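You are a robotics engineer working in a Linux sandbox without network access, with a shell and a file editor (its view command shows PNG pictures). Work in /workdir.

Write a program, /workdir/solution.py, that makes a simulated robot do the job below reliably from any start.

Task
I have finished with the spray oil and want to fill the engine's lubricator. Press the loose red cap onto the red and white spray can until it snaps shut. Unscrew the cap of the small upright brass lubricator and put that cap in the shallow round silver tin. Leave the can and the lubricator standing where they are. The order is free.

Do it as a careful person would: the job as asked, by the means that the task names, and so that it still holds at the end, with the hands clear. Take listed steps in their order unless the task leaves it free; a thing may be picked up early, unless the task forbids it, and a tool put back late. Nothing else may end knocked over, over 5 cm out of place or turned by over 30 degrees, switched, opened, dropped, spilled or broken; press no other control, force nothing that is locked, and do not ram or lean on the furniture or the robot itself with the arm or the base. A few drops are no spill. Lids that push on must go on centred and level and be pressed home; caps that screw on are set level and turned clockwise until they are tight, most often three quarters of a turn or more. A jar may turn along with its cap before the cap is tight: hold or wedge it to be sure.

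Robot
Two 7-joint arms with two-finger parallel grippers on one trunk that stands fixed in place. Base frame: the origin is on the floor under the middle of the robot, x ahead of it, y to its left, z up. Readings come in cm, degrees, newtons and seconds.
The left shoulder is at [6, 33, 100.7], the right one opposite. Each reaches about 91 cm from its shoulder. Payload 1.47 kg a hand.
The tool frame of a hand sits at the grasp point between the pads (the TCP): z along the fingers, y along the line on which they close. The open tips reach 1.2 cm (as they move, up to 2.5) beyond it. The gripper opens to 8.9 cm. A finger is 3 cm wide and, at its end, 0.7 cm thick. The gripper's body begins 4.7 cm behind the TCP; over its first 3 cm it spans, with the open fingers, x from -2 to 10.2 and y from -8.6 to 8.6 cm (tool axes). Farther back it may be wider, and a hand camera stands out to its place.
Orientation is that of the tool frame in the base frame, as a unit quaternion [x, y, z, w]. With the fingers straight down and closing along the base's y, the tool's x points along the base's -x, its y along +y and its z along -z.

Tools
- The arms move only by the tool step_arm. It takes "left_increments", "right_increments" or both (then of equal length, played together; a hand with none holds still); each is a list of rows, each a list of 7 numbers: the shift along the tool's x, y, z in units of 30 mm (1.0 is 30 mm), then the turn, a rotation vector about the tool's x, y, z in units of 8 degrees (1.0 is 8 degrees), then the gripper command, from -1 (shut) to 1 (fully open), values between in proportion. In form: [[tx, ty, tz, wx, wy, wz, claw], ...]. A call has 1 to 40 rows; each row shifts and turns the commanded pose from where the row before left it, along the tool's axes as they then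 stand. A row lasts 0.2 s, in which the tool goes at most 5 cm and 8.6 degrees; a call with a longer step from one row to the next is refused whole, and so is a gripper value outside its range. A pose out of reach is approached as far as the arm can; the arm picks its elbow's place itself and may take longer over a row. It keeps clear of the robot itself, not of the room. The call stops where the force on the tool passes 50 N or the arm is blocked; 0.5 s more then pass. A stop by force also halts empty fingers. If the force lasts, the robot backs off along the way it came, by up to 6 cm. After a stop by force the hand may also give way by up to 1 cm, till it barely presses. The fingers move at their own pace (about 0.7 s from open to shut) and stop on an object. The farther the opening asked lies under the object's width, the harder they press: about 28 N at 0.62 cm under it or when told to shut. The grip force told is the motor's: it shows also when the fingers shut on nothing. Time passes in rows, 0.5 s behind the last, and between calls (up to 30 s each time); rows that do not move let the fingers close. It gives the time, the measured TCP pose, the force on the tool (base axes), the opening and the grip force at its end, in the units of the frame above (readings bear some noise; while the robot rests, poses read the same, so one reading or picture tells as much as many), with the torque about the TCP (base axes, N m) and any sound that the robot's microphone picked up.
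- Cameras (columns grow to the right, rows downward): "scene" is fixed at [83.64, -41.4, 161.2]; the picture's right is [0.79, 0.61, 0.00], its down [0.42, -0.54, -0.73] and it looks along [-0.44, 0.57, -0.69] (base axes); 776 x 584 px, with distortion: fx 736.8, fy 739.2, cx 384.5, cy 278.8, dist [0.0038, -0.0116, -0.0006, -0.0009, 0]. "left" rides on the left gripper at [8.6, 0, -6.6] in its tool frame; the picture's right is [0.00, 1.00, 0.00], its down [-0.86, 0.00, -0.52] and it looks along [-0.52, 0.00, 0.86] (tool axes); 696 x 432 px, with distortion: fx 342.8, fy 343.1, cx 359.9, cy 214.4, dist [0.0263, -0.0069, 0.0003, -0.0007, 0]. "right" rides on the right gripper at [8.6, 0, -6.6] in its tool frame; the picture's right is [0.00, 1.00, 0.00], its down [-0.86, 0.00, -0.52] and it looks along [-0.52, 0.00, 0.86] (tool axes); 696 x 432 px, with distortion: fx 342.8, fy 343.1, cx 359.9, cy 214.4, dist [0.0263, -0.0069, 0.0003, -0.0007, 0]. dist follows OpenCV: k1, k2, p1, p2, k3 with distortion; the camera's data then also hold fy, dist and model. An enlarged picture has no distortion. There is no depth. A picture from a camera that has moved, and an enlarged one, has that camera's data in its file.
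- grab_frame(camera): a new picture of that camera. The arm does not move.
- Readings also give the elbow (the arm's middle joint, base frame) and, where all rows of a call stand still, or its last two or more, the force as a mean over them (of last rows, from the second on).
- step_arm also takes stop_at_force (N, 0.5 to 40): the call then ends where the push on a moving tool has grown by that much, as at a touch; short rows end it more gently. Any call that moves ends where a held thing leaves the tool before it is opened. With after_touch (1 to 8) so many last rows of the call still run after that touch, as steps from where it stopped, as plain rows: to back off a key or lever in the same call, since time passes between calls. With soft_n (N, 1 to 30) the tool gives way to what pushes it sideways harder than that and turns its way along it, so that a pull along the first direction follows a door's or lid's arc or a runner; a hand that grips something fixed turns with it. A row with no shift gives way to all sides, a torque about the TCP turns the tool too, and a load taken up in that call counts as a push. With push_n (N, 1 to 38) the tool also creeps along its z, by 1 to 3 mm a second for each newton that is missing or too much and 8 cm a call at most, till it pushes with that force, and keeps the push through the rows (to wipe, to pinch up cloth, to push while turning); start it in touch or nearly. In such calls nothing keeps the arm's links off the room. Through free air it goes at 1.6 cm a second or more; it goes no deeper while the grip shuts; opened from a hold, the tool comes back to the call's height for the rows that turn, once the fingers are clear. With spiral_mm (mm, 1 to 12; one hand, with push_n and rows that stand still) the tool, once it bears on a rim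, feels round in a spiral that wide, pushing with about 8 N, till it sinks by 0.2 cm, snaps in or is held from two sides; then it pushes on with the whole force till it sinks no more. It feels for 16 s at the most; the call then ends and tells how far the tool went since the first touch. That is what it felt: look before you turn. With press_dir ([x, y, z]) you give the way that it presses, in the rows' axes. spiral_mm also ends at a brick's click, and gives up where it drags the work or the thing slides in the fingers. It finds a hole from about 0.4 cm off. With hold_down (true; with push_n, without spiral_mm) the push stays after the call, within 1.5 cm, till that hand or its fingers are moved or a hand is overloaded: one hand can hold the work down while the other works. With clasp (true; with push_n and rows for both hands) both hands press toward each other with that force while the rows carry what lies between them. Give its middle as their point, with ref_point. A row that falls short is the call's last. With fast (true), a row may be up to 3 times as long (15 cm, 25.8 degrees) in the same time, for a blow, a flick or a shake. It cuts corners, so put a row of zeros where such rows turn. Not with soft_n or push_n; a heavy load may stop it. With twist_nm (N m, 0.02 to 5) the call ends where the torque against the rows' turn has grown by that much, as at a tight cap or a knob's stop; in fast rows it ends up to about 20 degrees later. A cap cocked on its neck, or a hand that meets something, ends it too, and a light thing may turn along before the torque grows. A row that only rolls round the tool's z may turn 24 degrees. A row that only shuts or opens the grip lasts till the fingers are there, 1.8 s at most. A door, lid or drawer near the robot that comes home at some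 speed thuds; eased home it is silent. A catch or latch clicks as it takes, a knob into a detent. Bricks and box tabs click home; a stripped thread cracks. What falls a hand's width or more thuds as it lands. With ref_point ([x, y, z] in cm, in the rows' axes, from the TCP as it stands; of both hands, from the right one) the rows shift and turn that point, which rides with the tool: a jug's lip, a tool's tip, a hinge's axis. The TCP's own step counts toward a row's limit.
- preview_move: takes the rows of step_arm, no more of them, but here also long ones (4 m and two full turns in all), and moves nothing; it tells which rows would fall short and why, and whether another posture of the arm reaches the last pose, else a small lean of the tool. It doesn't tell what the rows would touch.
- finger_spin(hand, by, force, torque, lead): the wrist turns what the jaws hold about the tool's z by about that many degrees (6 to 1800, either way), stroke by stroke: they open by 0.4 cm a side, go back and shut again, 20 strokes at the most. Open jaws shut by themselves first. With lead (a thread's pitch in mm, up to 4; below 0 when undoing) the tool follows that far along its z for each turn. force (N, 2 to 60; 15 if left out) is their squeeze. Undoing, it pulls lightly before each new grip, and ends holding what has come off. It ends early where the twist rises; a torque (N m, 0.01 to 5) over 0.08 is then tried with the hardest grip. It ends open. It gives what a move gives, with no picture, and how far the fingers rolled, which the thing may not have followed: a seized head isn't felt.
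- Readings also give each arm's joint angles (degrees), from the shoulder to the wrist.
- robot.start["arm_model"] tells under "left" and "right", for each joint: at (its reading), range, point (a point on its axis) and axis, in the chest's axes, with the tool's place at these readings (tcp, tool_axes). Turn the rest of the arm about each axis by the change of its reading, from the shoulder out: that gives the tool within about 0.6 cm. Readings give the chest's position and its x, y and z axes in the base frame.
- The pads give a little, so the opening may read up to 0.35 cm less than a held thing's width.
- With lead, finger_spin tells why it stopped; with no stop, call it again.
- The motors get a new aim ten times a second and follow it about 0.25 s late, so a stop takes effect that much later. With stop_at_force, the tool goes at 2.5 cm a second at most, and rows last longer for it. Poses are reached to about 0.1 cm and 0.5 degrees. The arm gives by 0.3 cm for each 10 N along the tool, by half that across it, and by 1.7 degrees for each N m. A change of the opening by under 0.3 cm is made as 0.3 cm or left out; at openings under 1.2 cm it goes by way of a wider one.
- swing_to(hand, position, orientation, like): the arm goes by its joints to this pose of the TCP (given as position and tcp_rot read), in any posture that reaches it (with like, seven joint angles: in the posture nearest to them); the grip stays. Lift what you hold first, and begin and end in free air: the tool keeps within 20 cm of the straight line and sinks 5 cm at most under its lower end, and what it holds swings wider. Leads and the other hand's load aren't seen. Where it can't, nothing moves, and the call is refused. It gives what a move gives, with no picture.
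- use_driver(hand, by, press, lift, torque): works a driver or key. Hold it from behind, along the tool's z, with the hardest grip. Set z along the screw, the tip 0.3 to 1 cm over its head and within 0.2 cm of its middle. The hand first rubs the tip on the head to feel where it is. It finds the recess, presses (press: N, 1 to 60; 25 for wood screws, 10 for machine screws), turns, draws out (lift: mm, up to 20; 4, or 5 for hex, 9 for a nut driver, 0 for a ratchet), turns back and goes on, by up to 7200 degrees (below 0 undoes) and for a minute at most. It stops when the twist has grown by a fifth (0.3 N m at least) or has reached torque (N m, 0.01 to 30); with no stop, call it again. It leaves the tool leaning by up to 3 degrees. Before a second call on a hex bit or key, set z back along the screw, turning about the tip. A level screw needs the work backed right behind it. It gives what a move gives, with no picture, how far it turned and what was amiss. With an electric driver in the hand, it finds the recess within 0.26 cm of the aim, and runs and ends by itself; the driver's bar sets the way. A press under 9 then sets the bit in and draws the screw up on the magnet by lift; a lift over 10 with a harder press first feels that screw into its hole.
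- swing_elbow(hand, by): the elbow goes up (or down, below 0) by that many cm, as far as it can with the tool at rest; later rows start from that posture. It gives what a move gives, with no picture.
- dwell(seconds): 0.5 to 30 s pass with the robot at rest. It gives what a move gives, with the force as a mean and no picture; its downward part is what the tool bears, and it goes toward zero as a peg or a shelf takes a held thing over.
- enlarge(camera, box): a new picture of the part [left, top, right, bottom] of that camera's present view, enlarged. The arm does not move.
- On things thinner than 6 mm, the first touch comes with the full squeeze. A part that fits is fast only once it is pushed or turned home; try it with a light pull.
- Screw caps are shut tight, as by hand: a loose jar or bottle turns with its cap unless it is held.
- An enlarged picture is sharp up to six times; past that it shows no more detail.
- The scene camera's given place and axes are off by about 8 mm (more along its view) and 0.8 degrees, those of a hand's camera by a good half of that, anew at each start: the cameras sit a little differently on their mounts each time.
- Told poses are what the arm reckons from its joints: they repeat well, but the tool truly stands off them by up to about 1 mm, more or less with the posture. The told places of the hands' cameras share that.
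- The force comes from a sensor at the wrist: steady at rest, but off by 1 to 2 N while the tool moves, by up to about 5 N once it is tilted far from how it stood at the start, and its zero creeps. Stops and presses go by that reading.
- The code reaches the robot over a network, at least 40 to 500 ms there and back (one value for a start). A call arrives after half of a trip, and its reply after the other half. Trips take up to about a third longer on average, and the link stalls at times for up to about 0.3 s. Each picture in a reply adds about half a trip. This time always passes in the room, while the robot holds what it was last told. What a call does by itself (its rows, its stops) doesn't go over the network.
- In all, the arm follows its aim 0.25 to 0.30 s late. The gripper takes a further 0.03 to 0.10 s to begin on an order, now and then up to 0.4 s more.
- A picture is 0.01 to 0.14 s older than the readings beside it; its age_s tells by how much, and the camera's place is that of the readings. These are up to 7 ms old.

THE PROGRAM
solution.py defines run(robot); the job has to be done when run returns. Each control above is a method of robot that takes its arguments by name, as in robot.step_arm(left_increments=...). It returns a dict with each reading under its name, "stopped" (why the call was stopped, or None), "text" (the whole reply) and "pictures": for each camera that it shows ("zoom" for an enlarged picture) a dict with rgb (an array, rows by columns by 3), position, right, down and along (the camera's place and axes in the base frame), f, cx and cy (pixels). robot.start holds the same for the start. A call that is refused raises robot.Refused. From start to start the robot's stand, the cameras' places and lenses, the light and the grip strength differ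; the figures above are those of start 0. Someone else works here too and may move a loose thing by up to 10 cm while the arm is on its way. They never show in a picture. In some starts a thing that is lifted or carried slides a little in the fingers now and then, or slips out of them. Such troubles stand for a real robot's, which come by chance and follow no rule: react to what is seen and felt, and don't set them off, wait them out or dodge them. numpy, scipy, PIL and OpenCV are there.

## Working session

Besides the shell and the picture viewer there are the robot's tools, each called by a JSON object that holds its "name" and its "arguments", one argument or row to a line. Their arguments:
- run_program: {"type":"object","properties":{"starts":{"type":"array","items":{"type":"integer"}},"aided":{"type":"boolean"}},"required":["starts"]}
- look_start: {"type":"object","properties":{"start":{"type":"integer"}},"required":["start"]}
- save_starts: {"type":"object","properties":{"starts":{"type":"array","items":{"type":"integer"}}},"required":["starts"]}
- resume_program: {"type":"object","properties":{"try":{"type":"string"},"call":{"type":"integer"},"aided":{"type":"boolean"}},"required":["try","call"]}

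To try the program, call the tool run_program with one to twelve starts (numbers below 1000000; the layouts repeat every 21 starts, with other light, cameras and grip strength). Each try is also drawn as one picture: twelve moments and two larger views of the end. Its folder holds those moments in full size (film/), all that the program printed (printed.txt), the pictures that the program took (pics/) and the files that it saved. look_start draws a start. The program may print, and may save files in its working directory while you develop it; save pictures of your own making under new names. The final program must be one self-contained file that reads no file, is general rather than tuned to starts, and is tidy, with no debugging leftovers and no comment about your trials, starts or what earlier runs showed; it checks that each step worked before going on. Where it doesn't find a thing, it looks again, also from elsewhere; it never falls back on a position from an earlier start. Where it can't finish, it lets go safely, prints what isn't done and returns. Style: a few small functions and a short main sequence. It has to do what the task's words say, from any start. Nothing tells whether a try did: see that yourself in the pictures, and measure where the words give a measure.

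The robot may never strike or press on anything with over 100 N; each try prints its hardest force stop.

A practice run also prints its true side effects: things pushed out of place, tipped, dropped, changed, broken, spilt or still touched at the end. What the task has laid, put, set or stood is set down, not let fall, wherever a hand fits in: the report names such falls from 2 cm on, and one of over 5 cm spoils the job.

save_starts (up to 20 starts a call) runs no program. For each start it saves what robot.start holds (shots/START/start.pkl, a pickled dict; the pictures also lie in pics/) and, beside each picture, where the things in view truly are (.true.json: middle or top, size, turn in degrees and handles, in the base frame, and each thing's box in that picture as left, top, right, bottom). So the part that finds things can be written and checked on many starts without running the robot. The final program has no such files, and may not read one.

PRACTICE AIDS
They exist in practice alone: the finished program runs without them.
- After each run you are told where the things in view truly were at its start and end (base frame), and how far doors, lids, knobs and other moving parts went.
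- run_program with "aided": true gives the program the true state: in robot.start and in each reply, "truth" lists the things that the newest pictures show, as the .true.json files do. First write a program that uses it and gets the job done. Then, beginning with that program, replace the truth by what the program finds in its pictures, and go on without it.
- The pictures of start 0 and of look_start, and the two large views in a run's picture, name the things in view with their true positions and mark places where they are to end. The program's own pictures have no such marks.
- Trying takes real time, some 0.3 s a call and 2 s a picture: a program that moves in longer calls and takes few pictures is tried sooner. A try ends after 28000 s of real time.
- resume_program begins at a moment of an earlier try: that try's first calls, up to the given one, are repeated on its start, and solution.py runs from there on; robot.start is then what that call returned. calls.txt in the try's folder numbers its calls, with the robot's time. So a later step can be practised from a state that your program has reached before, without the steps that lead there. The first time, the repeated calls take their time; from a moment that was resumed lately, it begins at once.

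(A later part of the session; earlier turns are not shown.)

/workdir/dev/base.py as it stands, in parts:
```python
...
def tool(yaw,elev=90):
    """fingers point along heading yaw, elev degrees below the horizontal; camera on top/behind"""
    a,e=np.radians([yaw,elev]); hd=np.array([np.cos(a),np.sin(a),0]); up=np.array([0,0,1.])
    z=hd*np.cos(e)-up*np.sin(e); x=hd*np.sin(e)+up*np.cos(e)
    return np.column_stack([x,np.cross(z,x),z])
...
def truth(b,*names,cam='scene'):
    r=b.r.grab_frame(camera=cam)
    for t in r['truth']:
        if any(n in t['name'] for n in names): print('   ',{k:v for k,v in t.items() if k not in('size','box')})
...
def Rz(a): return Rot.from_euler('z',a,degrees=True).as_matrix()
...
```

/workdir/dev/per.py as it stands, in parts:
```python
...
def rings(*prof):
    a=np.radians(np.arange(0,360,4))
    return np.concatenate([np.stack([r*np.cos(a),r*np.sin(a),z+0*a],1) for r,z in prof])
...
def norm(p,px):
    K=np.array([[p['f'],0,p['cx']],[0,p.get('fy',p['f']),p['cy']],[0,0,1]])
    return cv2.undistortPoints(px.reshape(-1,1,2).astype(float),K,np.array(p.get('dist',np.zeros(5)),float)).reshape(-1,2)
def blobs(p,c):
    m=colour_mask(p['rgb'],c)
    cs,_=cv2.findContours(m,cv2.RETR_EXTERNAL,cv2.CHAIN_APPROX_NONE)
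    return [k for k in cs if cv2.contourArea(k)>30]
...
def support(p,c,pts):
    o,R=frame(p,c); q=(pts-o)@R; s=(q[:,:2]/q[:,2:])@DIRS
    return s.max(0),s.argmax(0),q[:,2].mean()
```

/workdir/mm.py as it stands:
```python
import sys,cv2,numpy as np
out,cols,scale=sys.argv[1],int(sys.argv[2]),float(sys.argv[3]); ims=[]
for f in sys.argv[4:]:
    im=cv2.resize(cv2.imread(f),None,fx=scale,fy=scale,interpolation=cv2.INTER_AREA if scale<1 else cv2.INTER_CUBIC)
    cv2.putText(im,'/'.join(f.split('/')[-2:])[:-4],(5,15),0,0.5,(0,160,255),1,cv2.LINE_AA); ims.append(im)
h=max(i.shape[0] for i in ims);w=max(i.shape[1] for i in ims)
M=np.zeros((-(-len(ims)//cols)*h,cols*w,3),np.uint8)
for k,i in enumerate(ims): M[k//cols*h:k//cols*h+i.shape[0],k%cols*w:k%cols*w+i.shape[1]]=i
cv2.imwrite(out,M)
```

View /workdir/m.png

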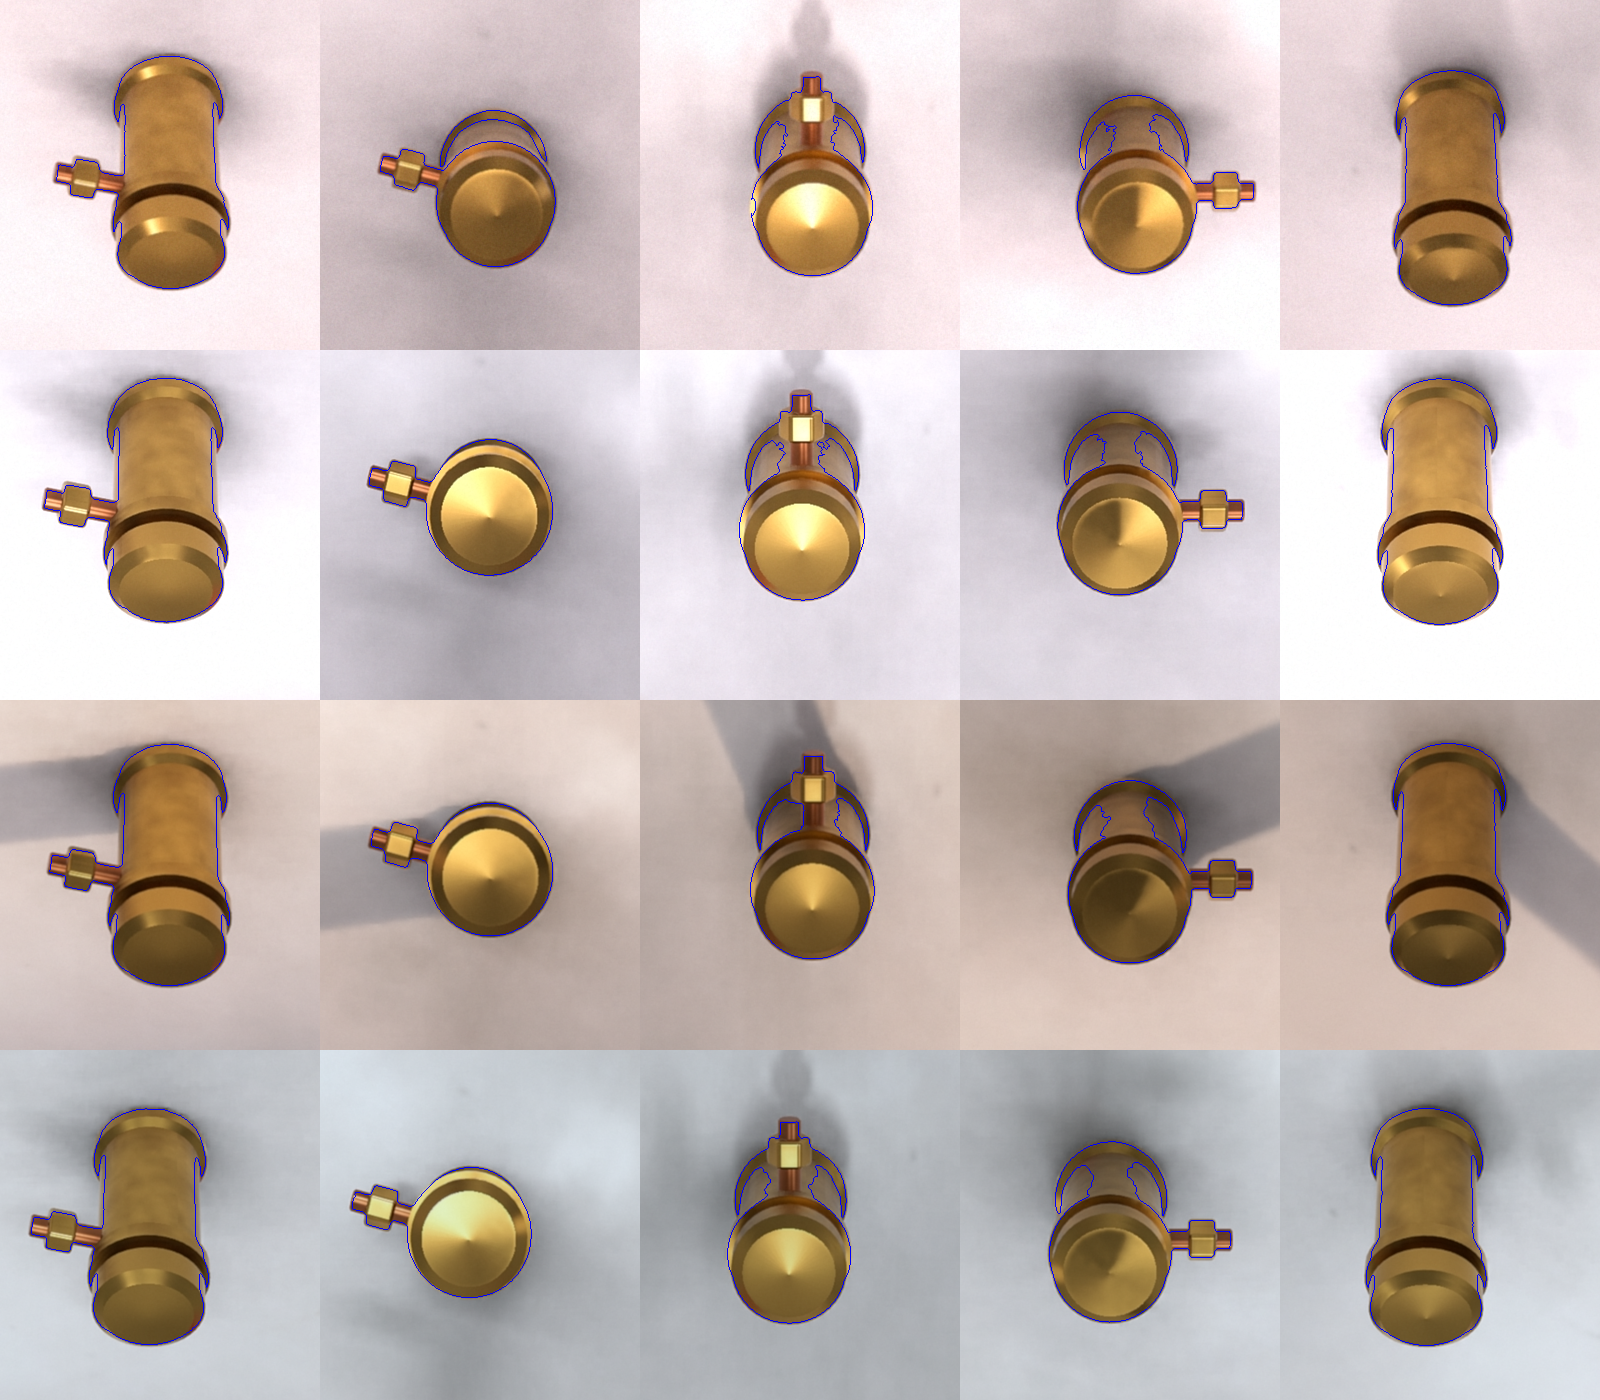

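View /workdir/start0/pics/000_scene.png

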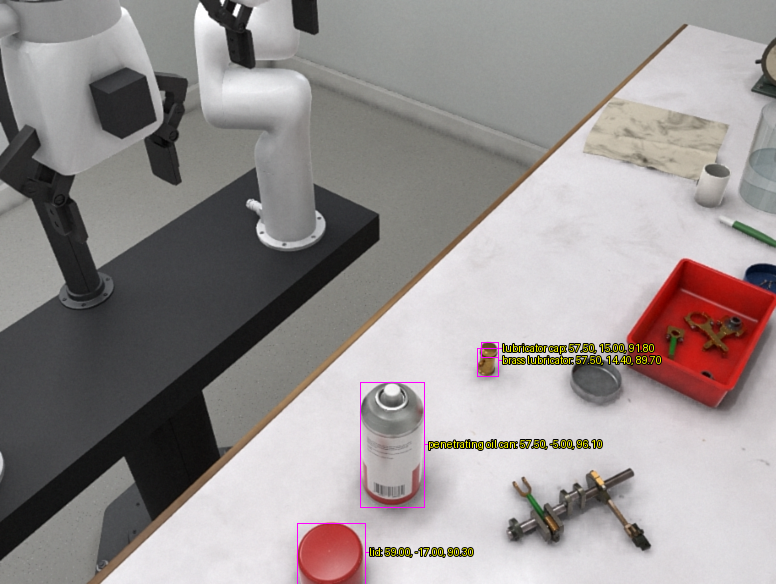

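```bash
cd /workdir; cat > dev/t3.py <<'E'
import sys; sys.path.insert(0,'dev')
from per import *
def load(d,kind,col):
    out=[]
    for f in sorted(glob.glob(f'{d}/v*_{kind}.pkl')):
        p,L=pickle.load(open(f,'rb')); bs=blobs(p,col); H,W=p['rgb'].shape[:2]
        k=np.concatenate(bs)
        out.append((p,(norm(p,k)@DIRS).max(0)))
    return out
def lubm(s,yaw=-90):
    rb,zb,rt,zt,rc,zc,rd,zd,L,zp=s
    a=np.radians(np.arange(0,360,30))
    pipe=np.concatenate([np.stack([x+0*a,r*np.cos(a),zp+r*np.sin(a)],1) for x,r in((L,.15),(L-.3,.32),(L-.75,.32))])@Rot.from_euler('z',yaw,degrees=True).as_matrix().T
    return np.concatenate([rings((rb,zb),(rt,zt),(rc,zc),(rd,zd),(0,4.3)),pipe])
D=sorted(glob.glob('runs/013_*')); T=[pickle.load(open(d+'/truth.pkl','rb')) for d in D]
for kind,col,model,s0,name in (('lub','brass',lubm,[1.1,.27,1.1,3.28,1.0,4.0,.8,4.15,2.2,2.5],'lubricator cap'),):
    V=[load(d,kind,col) for d in D]; X=[np.array([*t[name][:2],88]) for t in T]
    def res(v,c,pts):
        r=[]
        for p,h in v:
            s,i,z=support(p,c,pts); r.append((h-s)*z)
        return np.concatenate(r)
    n=len(s0)
    # shape from per-view free shift
    def f(x):
        m=model(x[:n]); out=[(x[:n]-s0)/0.15]
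        for k,v in enumerate(V):
            y=x[n+9*k:n+9*k+9]; r=res(v,y[3:],m+X[k]+y[:3]).reshape(len(v),-1)
            A=DIRS.T; sh=r@np.linalg.pinv(A).T; out+=[((r-sh@A.T)/0.02).ravel(),sh.ravel()/0.05,y[3:]/0.45,y[:3]/0.15]
        return np.concatenate(out)
    x=least_squares(f,np.r_[s0,np.zeros(9*len(V))],x_scale=0.1,loss='soft_l1').x; print(kind,np.round(x[:n],3).tolist())
    m=model(x[:n])
    for k,v in enumerate(V):
        g=lambda y:np.r_[res(v,y[3:],m+y[:3])/0.1,y[3:]/0.45]
        y=least_squares(g,np.r_[X[k]+0.5,np.zeros(6)]).x
        r=res(v,y[3:],m+y[:3]).reshape(len(v),-1)
        print(D[k],'| free',y[:3]-X[k],y[3:],r.std(1)*10)
        if k==1: print(np.round(r*100).astype(int))
E
python3 dev/t3.py
cat > dev/geo.py <<'E'
import sys; sys.path.insert(0,'dev')
from base import *
from scipy.spatial import cKDTree
def finger(gap,th=0.8):
    tip=1.2+np.sqrt(5.5**2-(gap/2-.89)**2)-4.204
    x,z=np.meshgrid(np.arange(-1.55,1.56,.05),tip-np.arange(0,3.9,.05)); x=x.ravel(); z=z.ravel()
    dx=np.maximum(np.abs(x)-1.25,0); dz=np.maximum(z-(tip-.3),0); k=np.hypot(dx,dz)<=.301
    edge=k&((np.abs(x)>1.4)|(z>tip-.15)); x,z=x[edge],z[edge]
    return np.concatenate([np.stack([x,0*x+s*y,z],1) for s in(1,-1) for y in np.arange(gap/2,gap/2+th+.01,.1)])
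C=np.array([1.55,0,2.5])
def sd(P,gap,th=.8):
    tip=1.2+np.sqrt(5.5**2-(gap/2-.89)**2)-4.204
    q=np.stack([np.abs(P[:,0])-1.25,np.abs(P[:,2]-(tip-2.5))-2.2],1)
    d=np.linalg.norm(np.maximum(q,0),axis=1)+np.minimum(q.max(1),0)-.3
    q=np.stack([d,np.abs(np.abs(P[:,1])-gap/2-th/2)-th/2],1)
    return np.linalg.norm(np.maximum(q,0),axis=1)+np.minimum(q.max(1),0)
for eh,d,zc,g in ((25,.5,3.1,2.2),(25,.2,3.0,1.9),(25,.4,2.75,1.9),(22,1.0,2.95,2.2),(35,.5,2.45,1.9),(35,.4,2.45,1.9),(45,.5,2.1,1.9),(40,.5,2.3,1.9)):
    RH=tool(0,eh); PH=np.array([d,0,zc])-RH@C
    F=finger(g)@RH.T+PH; top=lambda s:F[np.abs(F[:,0]-s)<.04,2].max(); low=lambda s:F[np.abs(F[:,0]-s)<.04,2].min()
    print('holder',eh,d,zc,'lowest %.2f contact %.2f-%.2f at -.55 %.2f'%(F[:,2].min(),low(0),top(0),top(-.55)))
    for lean,o in ((30,.2),(30,0),(40,.1),(20,.3)):
        out=[]
        for dl in(0,15,30,45,60,90):
            R=tool(dl,90+lean); P=Rz(dl)@[o,0,3.45]-R@C
            out.append(sd((finger(2.0)@R.T+P-PH)@RH,g).min())
        print('    lean',lean,o,np.array(out))
E
python3 dev/geo.py
```

```text
lub [1.061, 0.018, 1.08, 3.404, 0.979, 4.042, 0.857, 4.167, 2.148, 2.589]
runs/013_start2 | free [-0.17 -0.14 -0.04] [-0.49 -0.22 -0.49 -0.11  0.43  0.22] [0.3  0.23 0.08 0.11 0.16]
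runs/013_start3 | free [-0.06  0.13  0.03] [-0.    0.18  0.49 -0.24  0.12  0.1 ] [0.12 0.09 0.09 0.08 0.09]
[[ 1  2  2  2  2  1  0  0  0  1  0 -1 -2 -1  0 -1 -1 -2 -2 -2 -2 -2 -2 -1 -1  0  0 -1  1  1  1  1  1  0 -1  1]
 [-1  0  0  0  0  1  0  1  1  1  1  2  2  2  2  2  2  2  1  3  2  2  1  0  0 -1  1  0  1  1  1  0  1  1  0  0]
 [ 0  0 -1 -1 -1 -1 -1 -1  0  0  0  0  0  0  0  0  0  1  1  2  1  1  2  1  1  0 -1 -1  0  1  1  1  1  1  1  1]
 [ 1  1  0  0  0  0  0  0  1  0  1  1  0  0  0  0  0  0  0  1  0  0 -1 -1 -1 -1  0 -1  0  0 -1 -1  1  1  2  2]
 [-1  0  0  0  0  0 -1  0  0  0  0  0 -1  1  1  1  1  0 -1  0 -1  0  1  1  1  1  1  1  1  1  0  1  0 -2 -3 -1]]
runs/013_start4 | free [-0.17  0.02 -0.11] [-0.05 -0.08  0.34 -0.01 -0.18 -0.17] [0.53 0.64 0.36 0.15 0.22]
runs/013_start7 | free [ 0.04  0.13 -0.  ] [0.13 0.1  0.06 0.27 0.44 0.  ] [0.21 0.22 0.25 0.08 0.14]
holder 25 0.5 3.1 lowest 0.40 contact 1.97-3.34 at -.55 3.59
    lean 30 0.2 [ 0.22  0.03 -0.16 -0.25 -0.15  0.03]
    lean 30 0 [ 0.14 -0.06 -0.23 -0.21 -0.04 -0.04]
    lean 40 0.1 [ 0.23  0.04 -0.14 -0.25 -0.14  0.21]
    lean 20 0.3 [-0.01 -0.14 -0.19 -0.29 -0.16 -0.14]
holder 25 0.2 3.0 lowest 0.30 contact 2.50-3.04 at -.55 3.36
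    lean 30 0.2 [ 0.44  0.24  0.06 -0.09 -0.14  0.15]
    lean 30 0 [ 0.35  0.16 -0.01 -0.14 -0.06  0.06]
    lean 40 0.1 [ 0.45  0.25  0.07 -0.08 -0.12  0.29]
    lean 20 0.3 [ 0.21  0.05  0.   -0.11 -0.16 -0.01]
holder 25 0.4 2.75 lowest 0.05 contact 1.85-2.94 at -.55 3.20
    lean 30 0.2 [ 0.58  0.39  0.2   0.05 -0.03  0.28]
    lean 30 0 [ 0.5   0.3   0.13 -0.01  0.    0.18]
    lean 40 0.1 [ 0.59  0.4   0.22  0.06 -0.03  0.41]
    lean 20 0.3 [ 0.35  0.19  0.14  0.03 -0.06  0.12]
holder 22 1.0 2.95 lowest 0.18 contact 0.40-3.37 at -.55 3.59
    lean 30 0.2 [ 0.21  0.04 -0.12 -0.24 -0.13  0.1 ]
    lean 30 0 [ 0.14 -0.04 -0.19 -0.2  -0.02  0.02]
    lean 40 0.1 [ 0.22  0.05 -0.11 -0.23 -0.11  0.28]
    lean 20 0.3 [ 0.11 -0.04 -0.14 -0.25 -0.15 -0.07]
holder 35 0.5 2.45 lowest 0.04 contact 1.72-2.83 at -.55 3.20
    lean 30 0.2 [ 0.41  0.18  0.09 -0.09 -0.15  0.04]
    lean 30 0 [ 0.29  0.07 -0.01 -0.14 -0.08 -0.03]
    lean 40 0.1 [ 0.62  0.36  0.11 -0.09 -0.12  0.19]
    lean 20 0.3 [-0.02 -0.21 -0.09 -0.13 -0.2  -0.09]
holder 35 0.4 2.45 lowest 0.04 contact 1.84-2.74 at -.55 3.14
    lean 30 0.2 [ 0.47  0.24  0.14 -0.04 -0.11  0.1 ]
    lean 30 0 [ 0.35  0.13  0.05 -0.12 -0.04  0.01]
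    lean 40 0.1 [ 0.68  0.41  0.17 -0.03 -0.09  0.23]
    lean 20 0.3 [ 0.04 -0.18 -0.05 -0.08 -0.17 -0.05]
holder 45 0.5 2.1 lowest 0.05 contact 1.57-2.63 at -.55 3.16
    lean 30 0.2 [ 0.02 -0.23 -0.14 -0.22 -0.2  -0.14]
    lean 30 0 [-0.12 -0.27 -0.2  -0.25 -0.32 -0.19]
    lean 40 0.1 [ 0.43  0.15  0.01 -0.22 -0.21 -0.02]
    lean 20 0.3 [-0.35 -0.36 -0.22 -0.24 -0.4  -0.27]
holder 40 0.5 2.3 lowest 0.06 contact 1.69-2.75 at -.55 3.20
    lean 30 0.2 [ 0.21 -0.04 -0.05 -0.17 -0.17 -0.06]
    lean 30 0 [ 0.08 -0.16 -0.12 -0.21 -0.16 -0.12]
    lean 40 0.1 [ 0.63  0.33  0.06 -0.17 -0.17  0.07]
    lean 20 0.3 [-0.2  -0.3  -0.17 -0.2  -0.33 -0.19]
```

```bash
cd /workdir; cat dev/e7.py; for s in 1 2 3 6 9; do echo == $s; cut -c1-220 runs/011_start$s/printed.txt | head -20; done; ls runs/011_start6 runs/011_start6/pics
```

```text
def run(robot):
    b=Bot(robot); b.show=lambda *a:None
    T={}
    def look(cam,tag):
        for t in robot.grab_frame(camera=cam)['truth']:
            o=T.get(t['name'])
            if o and t['name']!='lid' and np.linalg.norm(np.array(o['centre'])-t['centre'])>0.4: print('MOVED',tag,b.last['time_s'],o,t)
            if o and t['name']=='lid' and tag[0]!='h' and np.linalg.norm(np.array(o['centre'])-t['centre'])>0.4: print('MOVED',tag,b.last['time_s'],o,t)
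            T[t['name']]=t
    for t in robot.start['truth']: T[t['name']]=t
    P=lambda n,z:np.array([*T[n]['centre'][:2],z])
    h='right'; R=tool(150)
    b.move(h,[48,-12,116],R); look(h,'a')
    b.move(h,P('lid',108),R); look(h,'b')
    b.move(h,P('lid',97),R); look(h,'c')
    b.move(h,P('lid',91.5),R,stop_at_force=5); look(h,'d')
    b.grip(h,6.1); print('gap',b.last[h+'_finger_gap'],b.last[h+'_finger_force'])
    def held(tag):
        look(h,tag); print(tag,np.array(T['lid']['centre'])-b.pose(h)[0],T['lid']['tilt'],b.last[h+'_finger_gap'],b.last['stopped'],b.last.get('heard'))
    b.move(h,P('lid',109),R); held('h1')
    b.move(h,P('penetrating oil can',109),R); held('h2')
    b.move(h,P('penetrating oil can',106),R); held('h3')
    b.move(h,P('penetrating oil can',102),R,step=0.3,stop_at_force=22); held('h4')
    b.grip(h,8.87); b.move(h,P('penetrating oil can',114),R); b.move(h,[45,-20,120],R)
    h='left'; R=tool(270)
    b.move(h,P('lubricator cap',112),R); look(h,'he')
    b.move(h,P('lubricator cap',100),R); look(h,'hf')
    b.move(h,P('lubricator cap',94.1),R,stop_at_force=5); look(h,'hg')
    b.move(h,P('lubricator cap',105),R)
    if 'nut tin' in T: b.move(h,P('nut tin',97),R); look(h,'hh')
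    b.move(h,[50,20,115],R)
== 1
gap 6.34 5.9
h1 [ 0.07  0.06 -1.33] 0 6.34 None None
h2 [ 0.01 -0.03 -1.3 ] 0 6.34 None None
h3 [-0.04  0.07 -1.34] 0 6.46 None None
h4 [-0.08  0.05  0.55] 0 6.46 None None
MOVED he 36.6 {'name': 'second big end nut', 'centre': [73.9, 38.3, 88.9], 'size': [0.6, 0.6, 0.4], 'yaw': -76.0, 'tilt': 87, 'foot_top_z': [88.6, 89.2]} {'name': 'second big end nut', 'centre': [75.5, 38.7, 88.9], 'size
MOVED hh 47.3 {'name': 'second big end nut', 'centre': [75.5, 38.7, 88.9], 'size': [0.6, 0.6, 0.4], 'yaw': -76.0, 'tilt': 87, 'foot_top_z': [88.6, 89.2]} {'name': 'second big end nut', 'centre': [73.9, 38.3, 88.9], 'size
MOVED hh 47.3 {'name': 'second big end nut', 'centre': [73.9, 38.3, 88.9], 'size': [0.6, 0.6, 0.4], 'yaw': -76.0, 'tilt': 87, 'foot_top_z': [88.6, 89.2]} {'name': 'second big end nut', 'centre': [75.5, 38.7, 88.9], 'size
== 2
gap 6.33 5.5
h1 [ 0.03 -0.07 -1.3 ] 0 6.33 None None
h2 [-0.01  0.02 -1.15] 0 6.33 None None
h3 [ 0.02 -0.09 -1.11] 0 6.49 None None
h4 [-0.03 -0.06  0.5 ] 0 6.49 None None
MOVED he 32.2 {'name': 'second big end nut', 'centre': [78.9, 33.3, 88.9], 'size': [0.6, 0.6, 0.4], 'yaw': -76.0, 'tilt': 87, 'foot_top_z': [88.6, 89.2]} {'name': 'second big end nut', 'centre': [80.5, 33.7, 88.9], 'size
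MOVED hh 41.4 {'name': 'second big end nut', 'centre': [80.5, 33.7, 88.9], 'size': [0.6, 0.6, 0.4], 'yaw': -76.0, 'tilt': 87, 'foot_top_z': [88.6, 89.2]} {'name': 'second big end nut', 'centre': [78.9, 33.3, 88.9], 'size
MOVED hh 41.4 {'name': 'second big end nut', 'centre': [78.9, 33.3, 88.9], 'size': [0.6, 0.6, 0.4], 'yaw': -76.0, 'tilt': 87, 'foot_top_z': [88.6, 89.2]} {'name': 'second big end nut', 'centre': [80.5, 33.7, 88.9], 'size
== 3
gap 6.28 6.9
h1 [ 0.07 -0.14 -1.17] 0 6.28 None None
h2 [ 0.1  -0.03 -1.16] 0 6.28 None None
h3 [ 0.   -0.04 -1.14] 0 6.48 None None
h4 [-0.06 -0.01  0.35] 0 6.48 None snap
MOVED he 30.8 {'name': 'second big end nut', 'centre': [73.9, 33.3, 88.9], 'size': [0.6, 0.6, 0.4], 'yaw': -76.0, 'tilt': 87, 'foot_top_z': [88.6, 89.2]} {'name': 'second big end nut', 'centre': [75.5, 33.7, 88.9], 'size
MOVED hh 39.7 {'name': 'second big end nut', 'centre': [75.5, 33.7, 88.9], 'size': [0.6, 0.6, 0.4], 'yaw': -76.0, 'tilt': 87, 'foot_top_z': [88.6, 89.2]} {'name': 'second big end nut', 'centre': [73.9, 33.3, 88.9], 'size
MOVED hh 39.7 {'name': 'second big end nut', 'centre': [73.9, 33.3, 88.9], 'size': [0.6, 0.6, 0.4], 'yaw': -76.0, 'tilt': 87, 'foot_top_z': [88.6, 89.2]} {'name': 'second big end nut', 'centre': [75.5, 33.7, 88.9], 'size
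== 6
gap 6.32 5.4
h1 [ 0.06  0.03 -1.27] 0 6.28 None None
h2 [  0.88  -6.58 -18.77] 0 6.09 stopped in row 4 (right hand): the held thing left the tool; the commanded pose is now the measured one thud
h3 [  1.07  -8.02 -15.62] 0 6.09 None None
h4 [  1.05  -7.93 -12.63] 0 6.24 None None
MOVED hh 41.4 {'name': 'second big end nut', 'centre': [73.9, 33.3, 88.9], 'size': [0.6, 0.6, 0.4], 'yaw': -76.0, 'tilt': 87, 'foot_top_z': [88.6, 89.2]} {'name': 'second big end nut', 'centre': [75.5, 33.7, 88.9], 'size
== 9
gap 6.31 4.8
h1 [-0.05 -0.07 -1.1 ] 0 6.31 None None
h2 [-0.1   0.07 -1.29] 0 6.27 None None
h3 [-0.05  0.01 -1.14] 0 6.45 None None
h4 [-0.14 -0.02  0.46] 0 6.49 None None
MOVED he 28.6 {'name': 'second big end nut', 'centre': [73.9, 33.3, 88.9], 'size': [0.6, 0.6, 0.4], 'yaw': -76.0, 'tilt': 87, 'foot_top_z': [88.6, 89.2]} {'name': 'second big end nut', 'centre': [75.5, 33.7, 88.9], 'size
MOVED hh 37.4 {'name': 'second big end nut', 'centre': [75.5, 33.7, 88.9], 'size': [0.6, 0.6, 0.4], 'yaw': -76.0, 'tilt': 87, 'foot_top_z': [88.6, 89.2]} {'name': 'second big end nut', 'centre': [73.9, 33.3, 88.9], 'size
MOVED hh 37.4 {'name': 'second big end nut', 'centre': [73.9, 33.3, 88.9], 'size': [0.6, 0.6, 0.4], 'yaw': -76.0, 'tilt': 87, 'foot_top_z': [88.6, 89.2]} {'name': 'second big end nut', 'centre': [75.5, 33.7, 88.9], 'size
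runs/011_start6:
calls.txt
film
film.png
pics
printed.txt
solution.py

runs/011_start6/pics:
000_left.json
000_left.png
000_right.json
000_right.png
000_scene.json
000_scene.png
002_right.json
002_right.png
004_right.json
004_right.png
007_right.json
007_right.png
009_right.json
009_right.png
013_right.json
013_right.png
015_right.json
015_right.png
018_right.json
018_right.png
020_right.json
020_right.png
027_left.json
027_left.png
030_left.json
030_left.png
032_left.json
032_left.png
036_left.json
036_left.png
```

```bash
cd /workdir; python3 mm.py m.png 2 1 runs/013_start{2,3,4,7}/v0[12]_survey*.png; python3 mm.py m2.png 4 0.6 runs/013_start{2,3,4,7}/v*_{can,tin}.png
```

```text
(no output)
```

View /workdir/m.png

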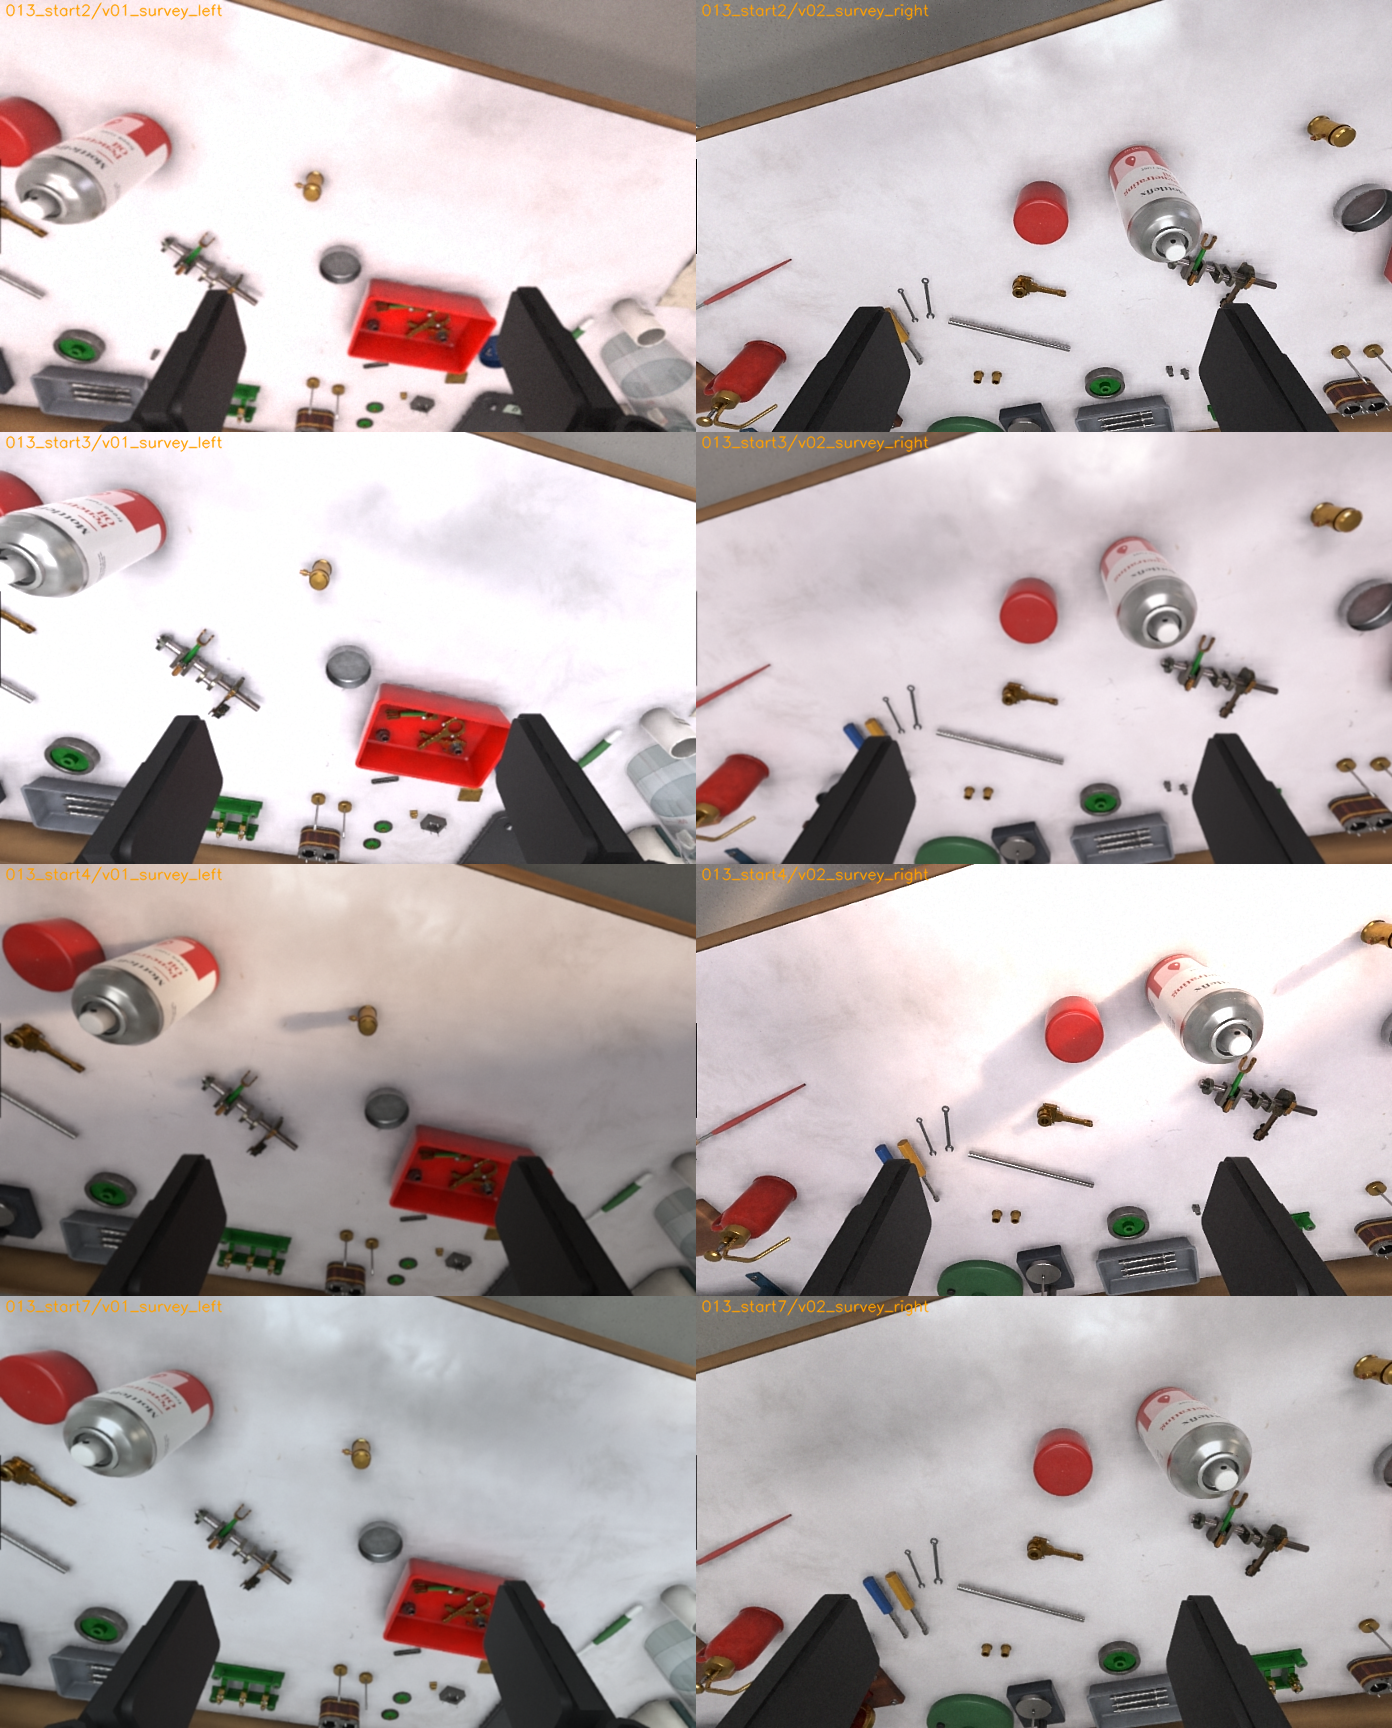

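View /workdir/m2.png

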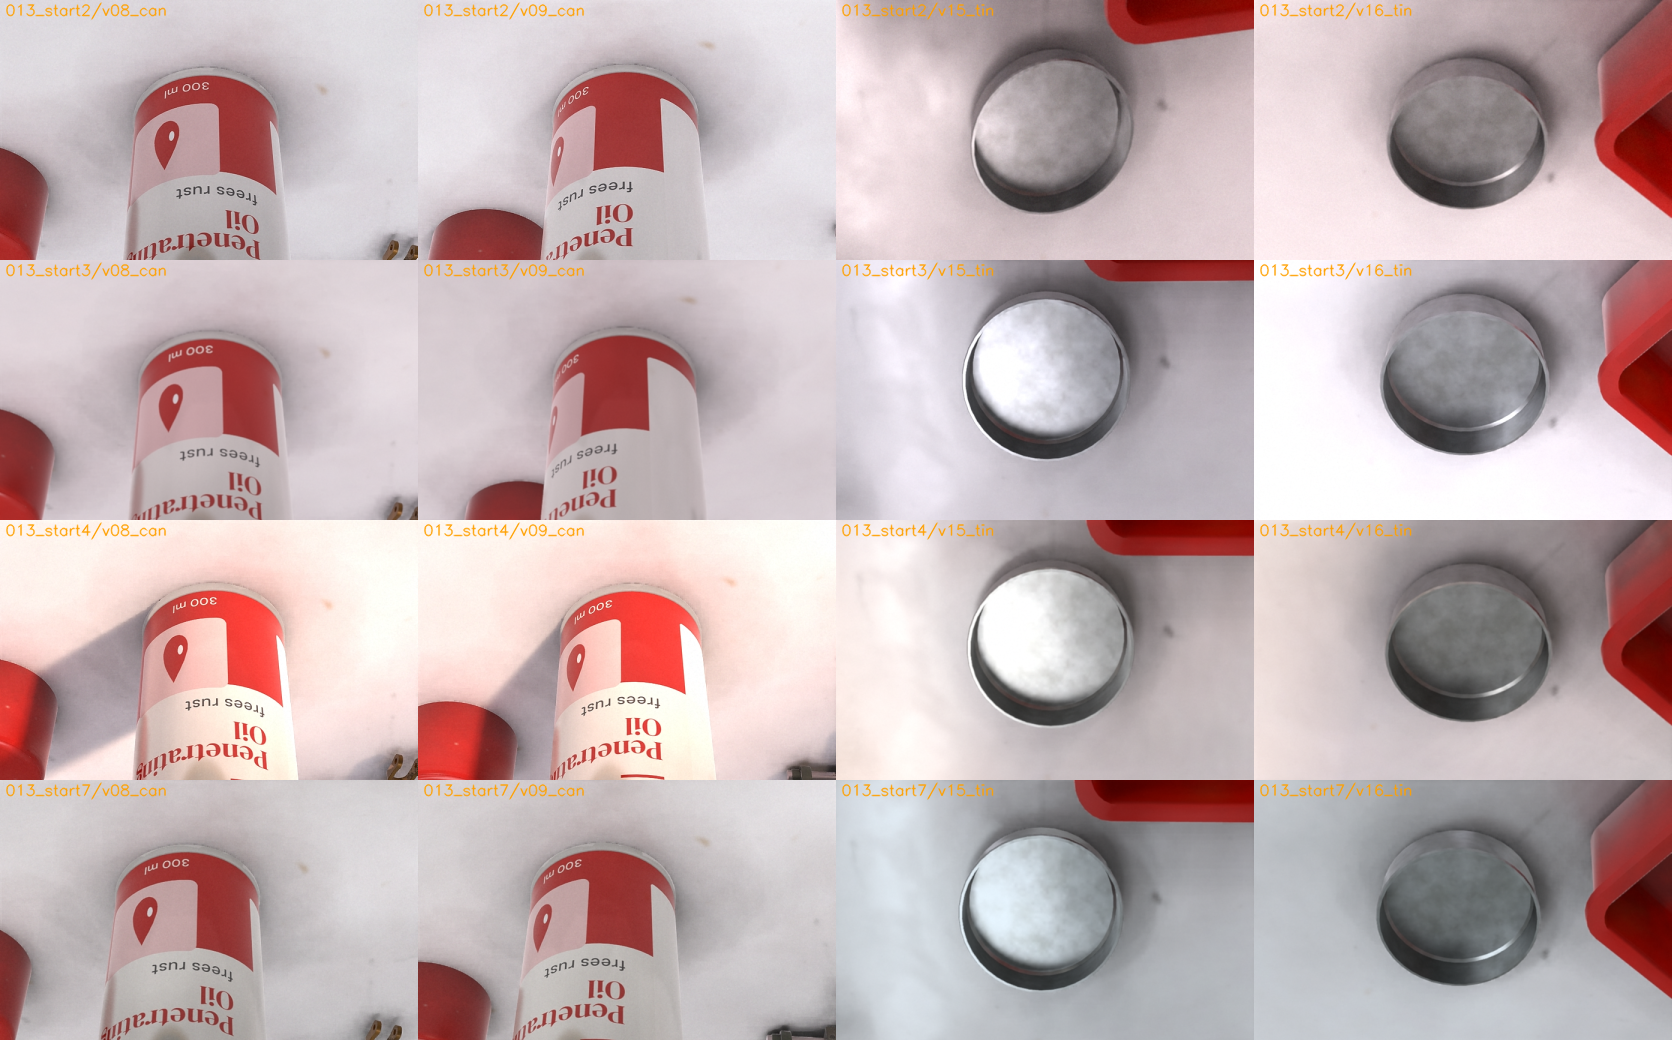

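```bash
cd /workdir; python3 -c "
import pickle,numpy as np,json,glob
np.set_printoptions(precision=2,suppress=True,linewidth=200)
s=pickle.load(open('shots/0/start.pkl','rb'))
m=s['arm_model']['left']
print(type(m), m if not isinstance(m,dict) else m.keys())
for k,v in m.items():
    if isinstance(v,list) and isinstance(v[0],dict):
        for j in v: print(j)
    else: print(k,v)
print([ (k,v) for k,v in s.items() if 'allow' in k])
z=set()
for i in range(40):
    s=pickle.load(open(f'shots/{i}/start.pkl','rb'))
    for f in glob.glob(f'shots/{i}/pics/*true.json'):
        for t in json.load(open(f))['things']:
            if t['name']=='penetrating oil can': z.add((tuple(t['centre']),t['yaw']))
    z.add((tuple(s['left_position']),tuple(s['right_position'])))
print(len(z)); print(sorted(z,key=str)[:50])
" | cut -c1-2500; cat runs/013_start2/log.txt
```

```text
<class 'dict'> dict_keys(['at', 'range', 'point', 'axis', 'slides', 'tcp', 'tool_axes'])
at [55.19, -17.32, -8.86, 84.16, -2.85, 112.89, -134.32]
range [[-175.0, 175.0], [-116.0, 118.0], [-175.0, 175.0], [-3.0, 181.0], [-175.0, 175.0], [-95.0, 178.0], [-175.0, 175.0]]
point [[6.0, 33.0, 0.0], [6.0, 33.0, 0.0], [1.02, 40.16, 27.97], [4.51, 36.56, 29.52], [24.74, 16.45, 49.99], [24.74, 16.45, 49.99], [30.06, 11.01, 40.3]]
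axis [[0.0, 0.0, -1.0], [0.821, 0.5709, 0.0], [0.17, -0.2445, -0.9546], [0.7272, 0.6848, -0.0459], [-0.6443, 0.658, -0.3898], [0.7146, 0.6995, -0.0001], [-0.0006, 0.0008, 1.0]]
slides [False, False, False, False, False, False, False]
tcp [30.07, 11.0, 25.32]
tool_axes [[-1.0, -0.0013, -0.0006], [-0.0013, 1.0, -0.0008], [0.0006, -0.0008, -1.0]]
[]
43
[((28.56, 14.71, 128.01), (37.47, -11.48, 121.9)), ((29.52, 12.32, 127.82), (30.29, -10.38, 128.07)), ((30.07, 11.01, 126.02), (36.22, -14.66, 123.5)), ((30.25, 10.66, 128.23), (37.62, -10.91, 119.58)), ((30.3, 10.41, 125.61), (37.36, -11.77, 123.16)), ((32.46, 22.0, 126.11), (38.48, -7.7, 117.56)), ((33.21, 20.74, 118.8), (30.98, -8.21, 128.07)), ((33.46, 20.41, 128.13), (38.08, -9.1, 119.52)), ((33.93, 19.54, 123.61), (29.46, -12.59, 127.82)), ((34.01, 19.35, 124.16), (36.38, -14.58, 117.71)), ((34.32, 18.78, 122.24), (37.04, -12.64, 122.06)), ((34.36, 18.76, 118.55), (35.71, -16.05, 121.1)), ((34.55, 18.43, 118.97), (30.43, -10.01, 125.67)), ((34.55, 18.48, 117.65), (35.99, -15.41, 121.0)), ((34.7, 18.04, 127.08), (36.01, -15.3, 119.59)), ((34.72, 18.05, 118.24), (35.73, -15.97, 126.43)), ((34.8, 18.03, 121.16), (37.76, -10.4, 120.23)), ((34.92, 17.67, 121.56), (36.56, -14.02, 124.91)), ((34.93, 17.73, 118.63), (37.8, -10.18, 118.61)), ((35.22, 17.15, 119.73), (37.02, -12.7, 120.55)), ((35.36, 16.84, 122.03), (36.82, -13.36, 118.93)), ((35.37, 16.68, 118.53), (37.32, -11.89, 123.25)), ((35.39, 16.63, 117.89), (36.87, -13.14, 120.87)), ((35.45, 16.67, 117.26), (37.5, -11.28, 118.6)), ((35.46, 16.58, 121.5), (36.84, -13.19, 120.19)), ((35.57, 16.34, 119.43), (37.34, -11.76, 121.18)), ((35.6, 16.25, 122.54), (37.56, -11.0, 121.28)), ((35.68, 16.0, 121.42), (37.0, -12.8, 124.39)), ((35.74, 15.99, 123.92), (36.59, -13.88, 124.03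)), ((35.89, 15.71, 118.08), (35.74, -16.09, 120.99)), ((35.89, 15.81, 119.93), (36.39, -14.51, 124.14)), ((35.9, 15.64, 125.27), (35.9, -15.72, 122.8)), ((35.99, 15.25, 122.1), (36.75, -13.53, 123.91)), ((36.27, 14.84, 123.13), (28.94, -13.59, 128.1)), ((36.3, 14.64, 117.51), (30.65, -9.26, 126.38)), ((36.32, 14.59, 124.39), (35.95, -15.6, 123.26)), ((36.41, 14.57, 121.21), (35.4, -16.71, 117.53)), ((36.86, 13.27, 118.16), (37.01, -12.64, 118.08)), ((36.88, 13.18, 121.42), (35.91, -15.63, 117.65)), ((37.01, 12.79, 119.87), (36.21, -14.89, 121.29)), ((57.5, -5.0, 96.1), -90.0), ((57.5, 0.0, 96.1), -90.0), ((62.5, -5.0, 96.1), -90.0)]
left [ 52.01  18.1  120.11] [0.01 0.1  0.11] [47.2, 10.0, -35.1, 67.3, 5.8, 104.5, -151.1] None
right [ 51.99 -11.95 120.01] [-0.01  0.05  0.01] [29.9, 14.3, -6.9, 59.7, 1.4, 106.3, -141.3] None
right [ 62.83 -16.71 111.97] [ 0.05 -0.04 -0.06] [20.5, 29.3, -8.1, 52.0, 4.4, 98.9, -151.0] None
right [ 57.66  -9.38 111.8 ] [ 0.01  0.05 -0.04] [41.3, 16.3, -10.5, 74.8, -17.2, 86.1, -98.0] None
right [ 64.01 -15.73 112.1 ] [0.01 0.   0.07] [22.6, 35.7, -13.7, 41.9, 8.4, 103.0, -76.8] None
right [ 61.57 -17.89 111.91] [-0.06 -0.03 -0.01] [37.1, 13.6, -26.7, 79.3, 7.4, 78.7, -9.0] None
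right [ 66.46 -19.55 112.17] [-4.67  1.57 -0.35] [6.1, 49.6, -9.3, 18.7, 27.6, 113.2, -75.4] None
right [ 48.48  -1.27 108.52] [ 0.01 -0.03  0.04] [35.3, 3.0, 6.9, 97.0, -13.7, 72.3, -119.5] None
right [ 53.06   4.71 108.39] [-2.18 -2.87 -0.09] [41.3, 28.0, 5.6, 61.4, -17.7, 91.4, -88.5] None
right [ 45.05 -14.99 119.96] [ 0.05  0.01 -0.04] [23.3, -3.7, 1.4, 82.3, 0.1, 101.3, -140.4] None
left [ 56.58  13.35 105.05] [ 0.02 -0.06 -0.01] [54.1, -2.2, -26.9, 112.5, -22.3, 52.3, -126.6] None
left [ 64.88  15.7  107.64] [-3.62 -0.91 -1.41] [23.9, 46.3, -27.5, 32.3, 22.8, 109.6, -155.1] None
left [ 62.39  13.7  112.08] [-0.11 -0.03  0.15] [39.8, 35.9, -42.6, 47.8, 23.9, 102.9, -81.0] None
left [ 63.09  14.89 110.  ] [-0.02 -0.11 -0.04] [46.3, 38.1, -56.0, 54.1, 31.5, 100.3, 3.1] None
left [ 64.07  19.5  103.71] [-0.06  0.03  0.09] [34.6, 40.8, -55.9, 63.7, 54.2, 103.9, 59.2] None
left [ 70.41  20.03 104.21] [-4.09 -0.26 -0.66] [17.1, 57.9, -51.6, 22.5, 53.8, 109.2, 84.4] None
left [ 73.01  22.76 102.9 ] [ 0.02 -0.04  0.05] [36.8, 46.8, -61.2, 60.8, 53.3, 84.8, 116.3] None
```

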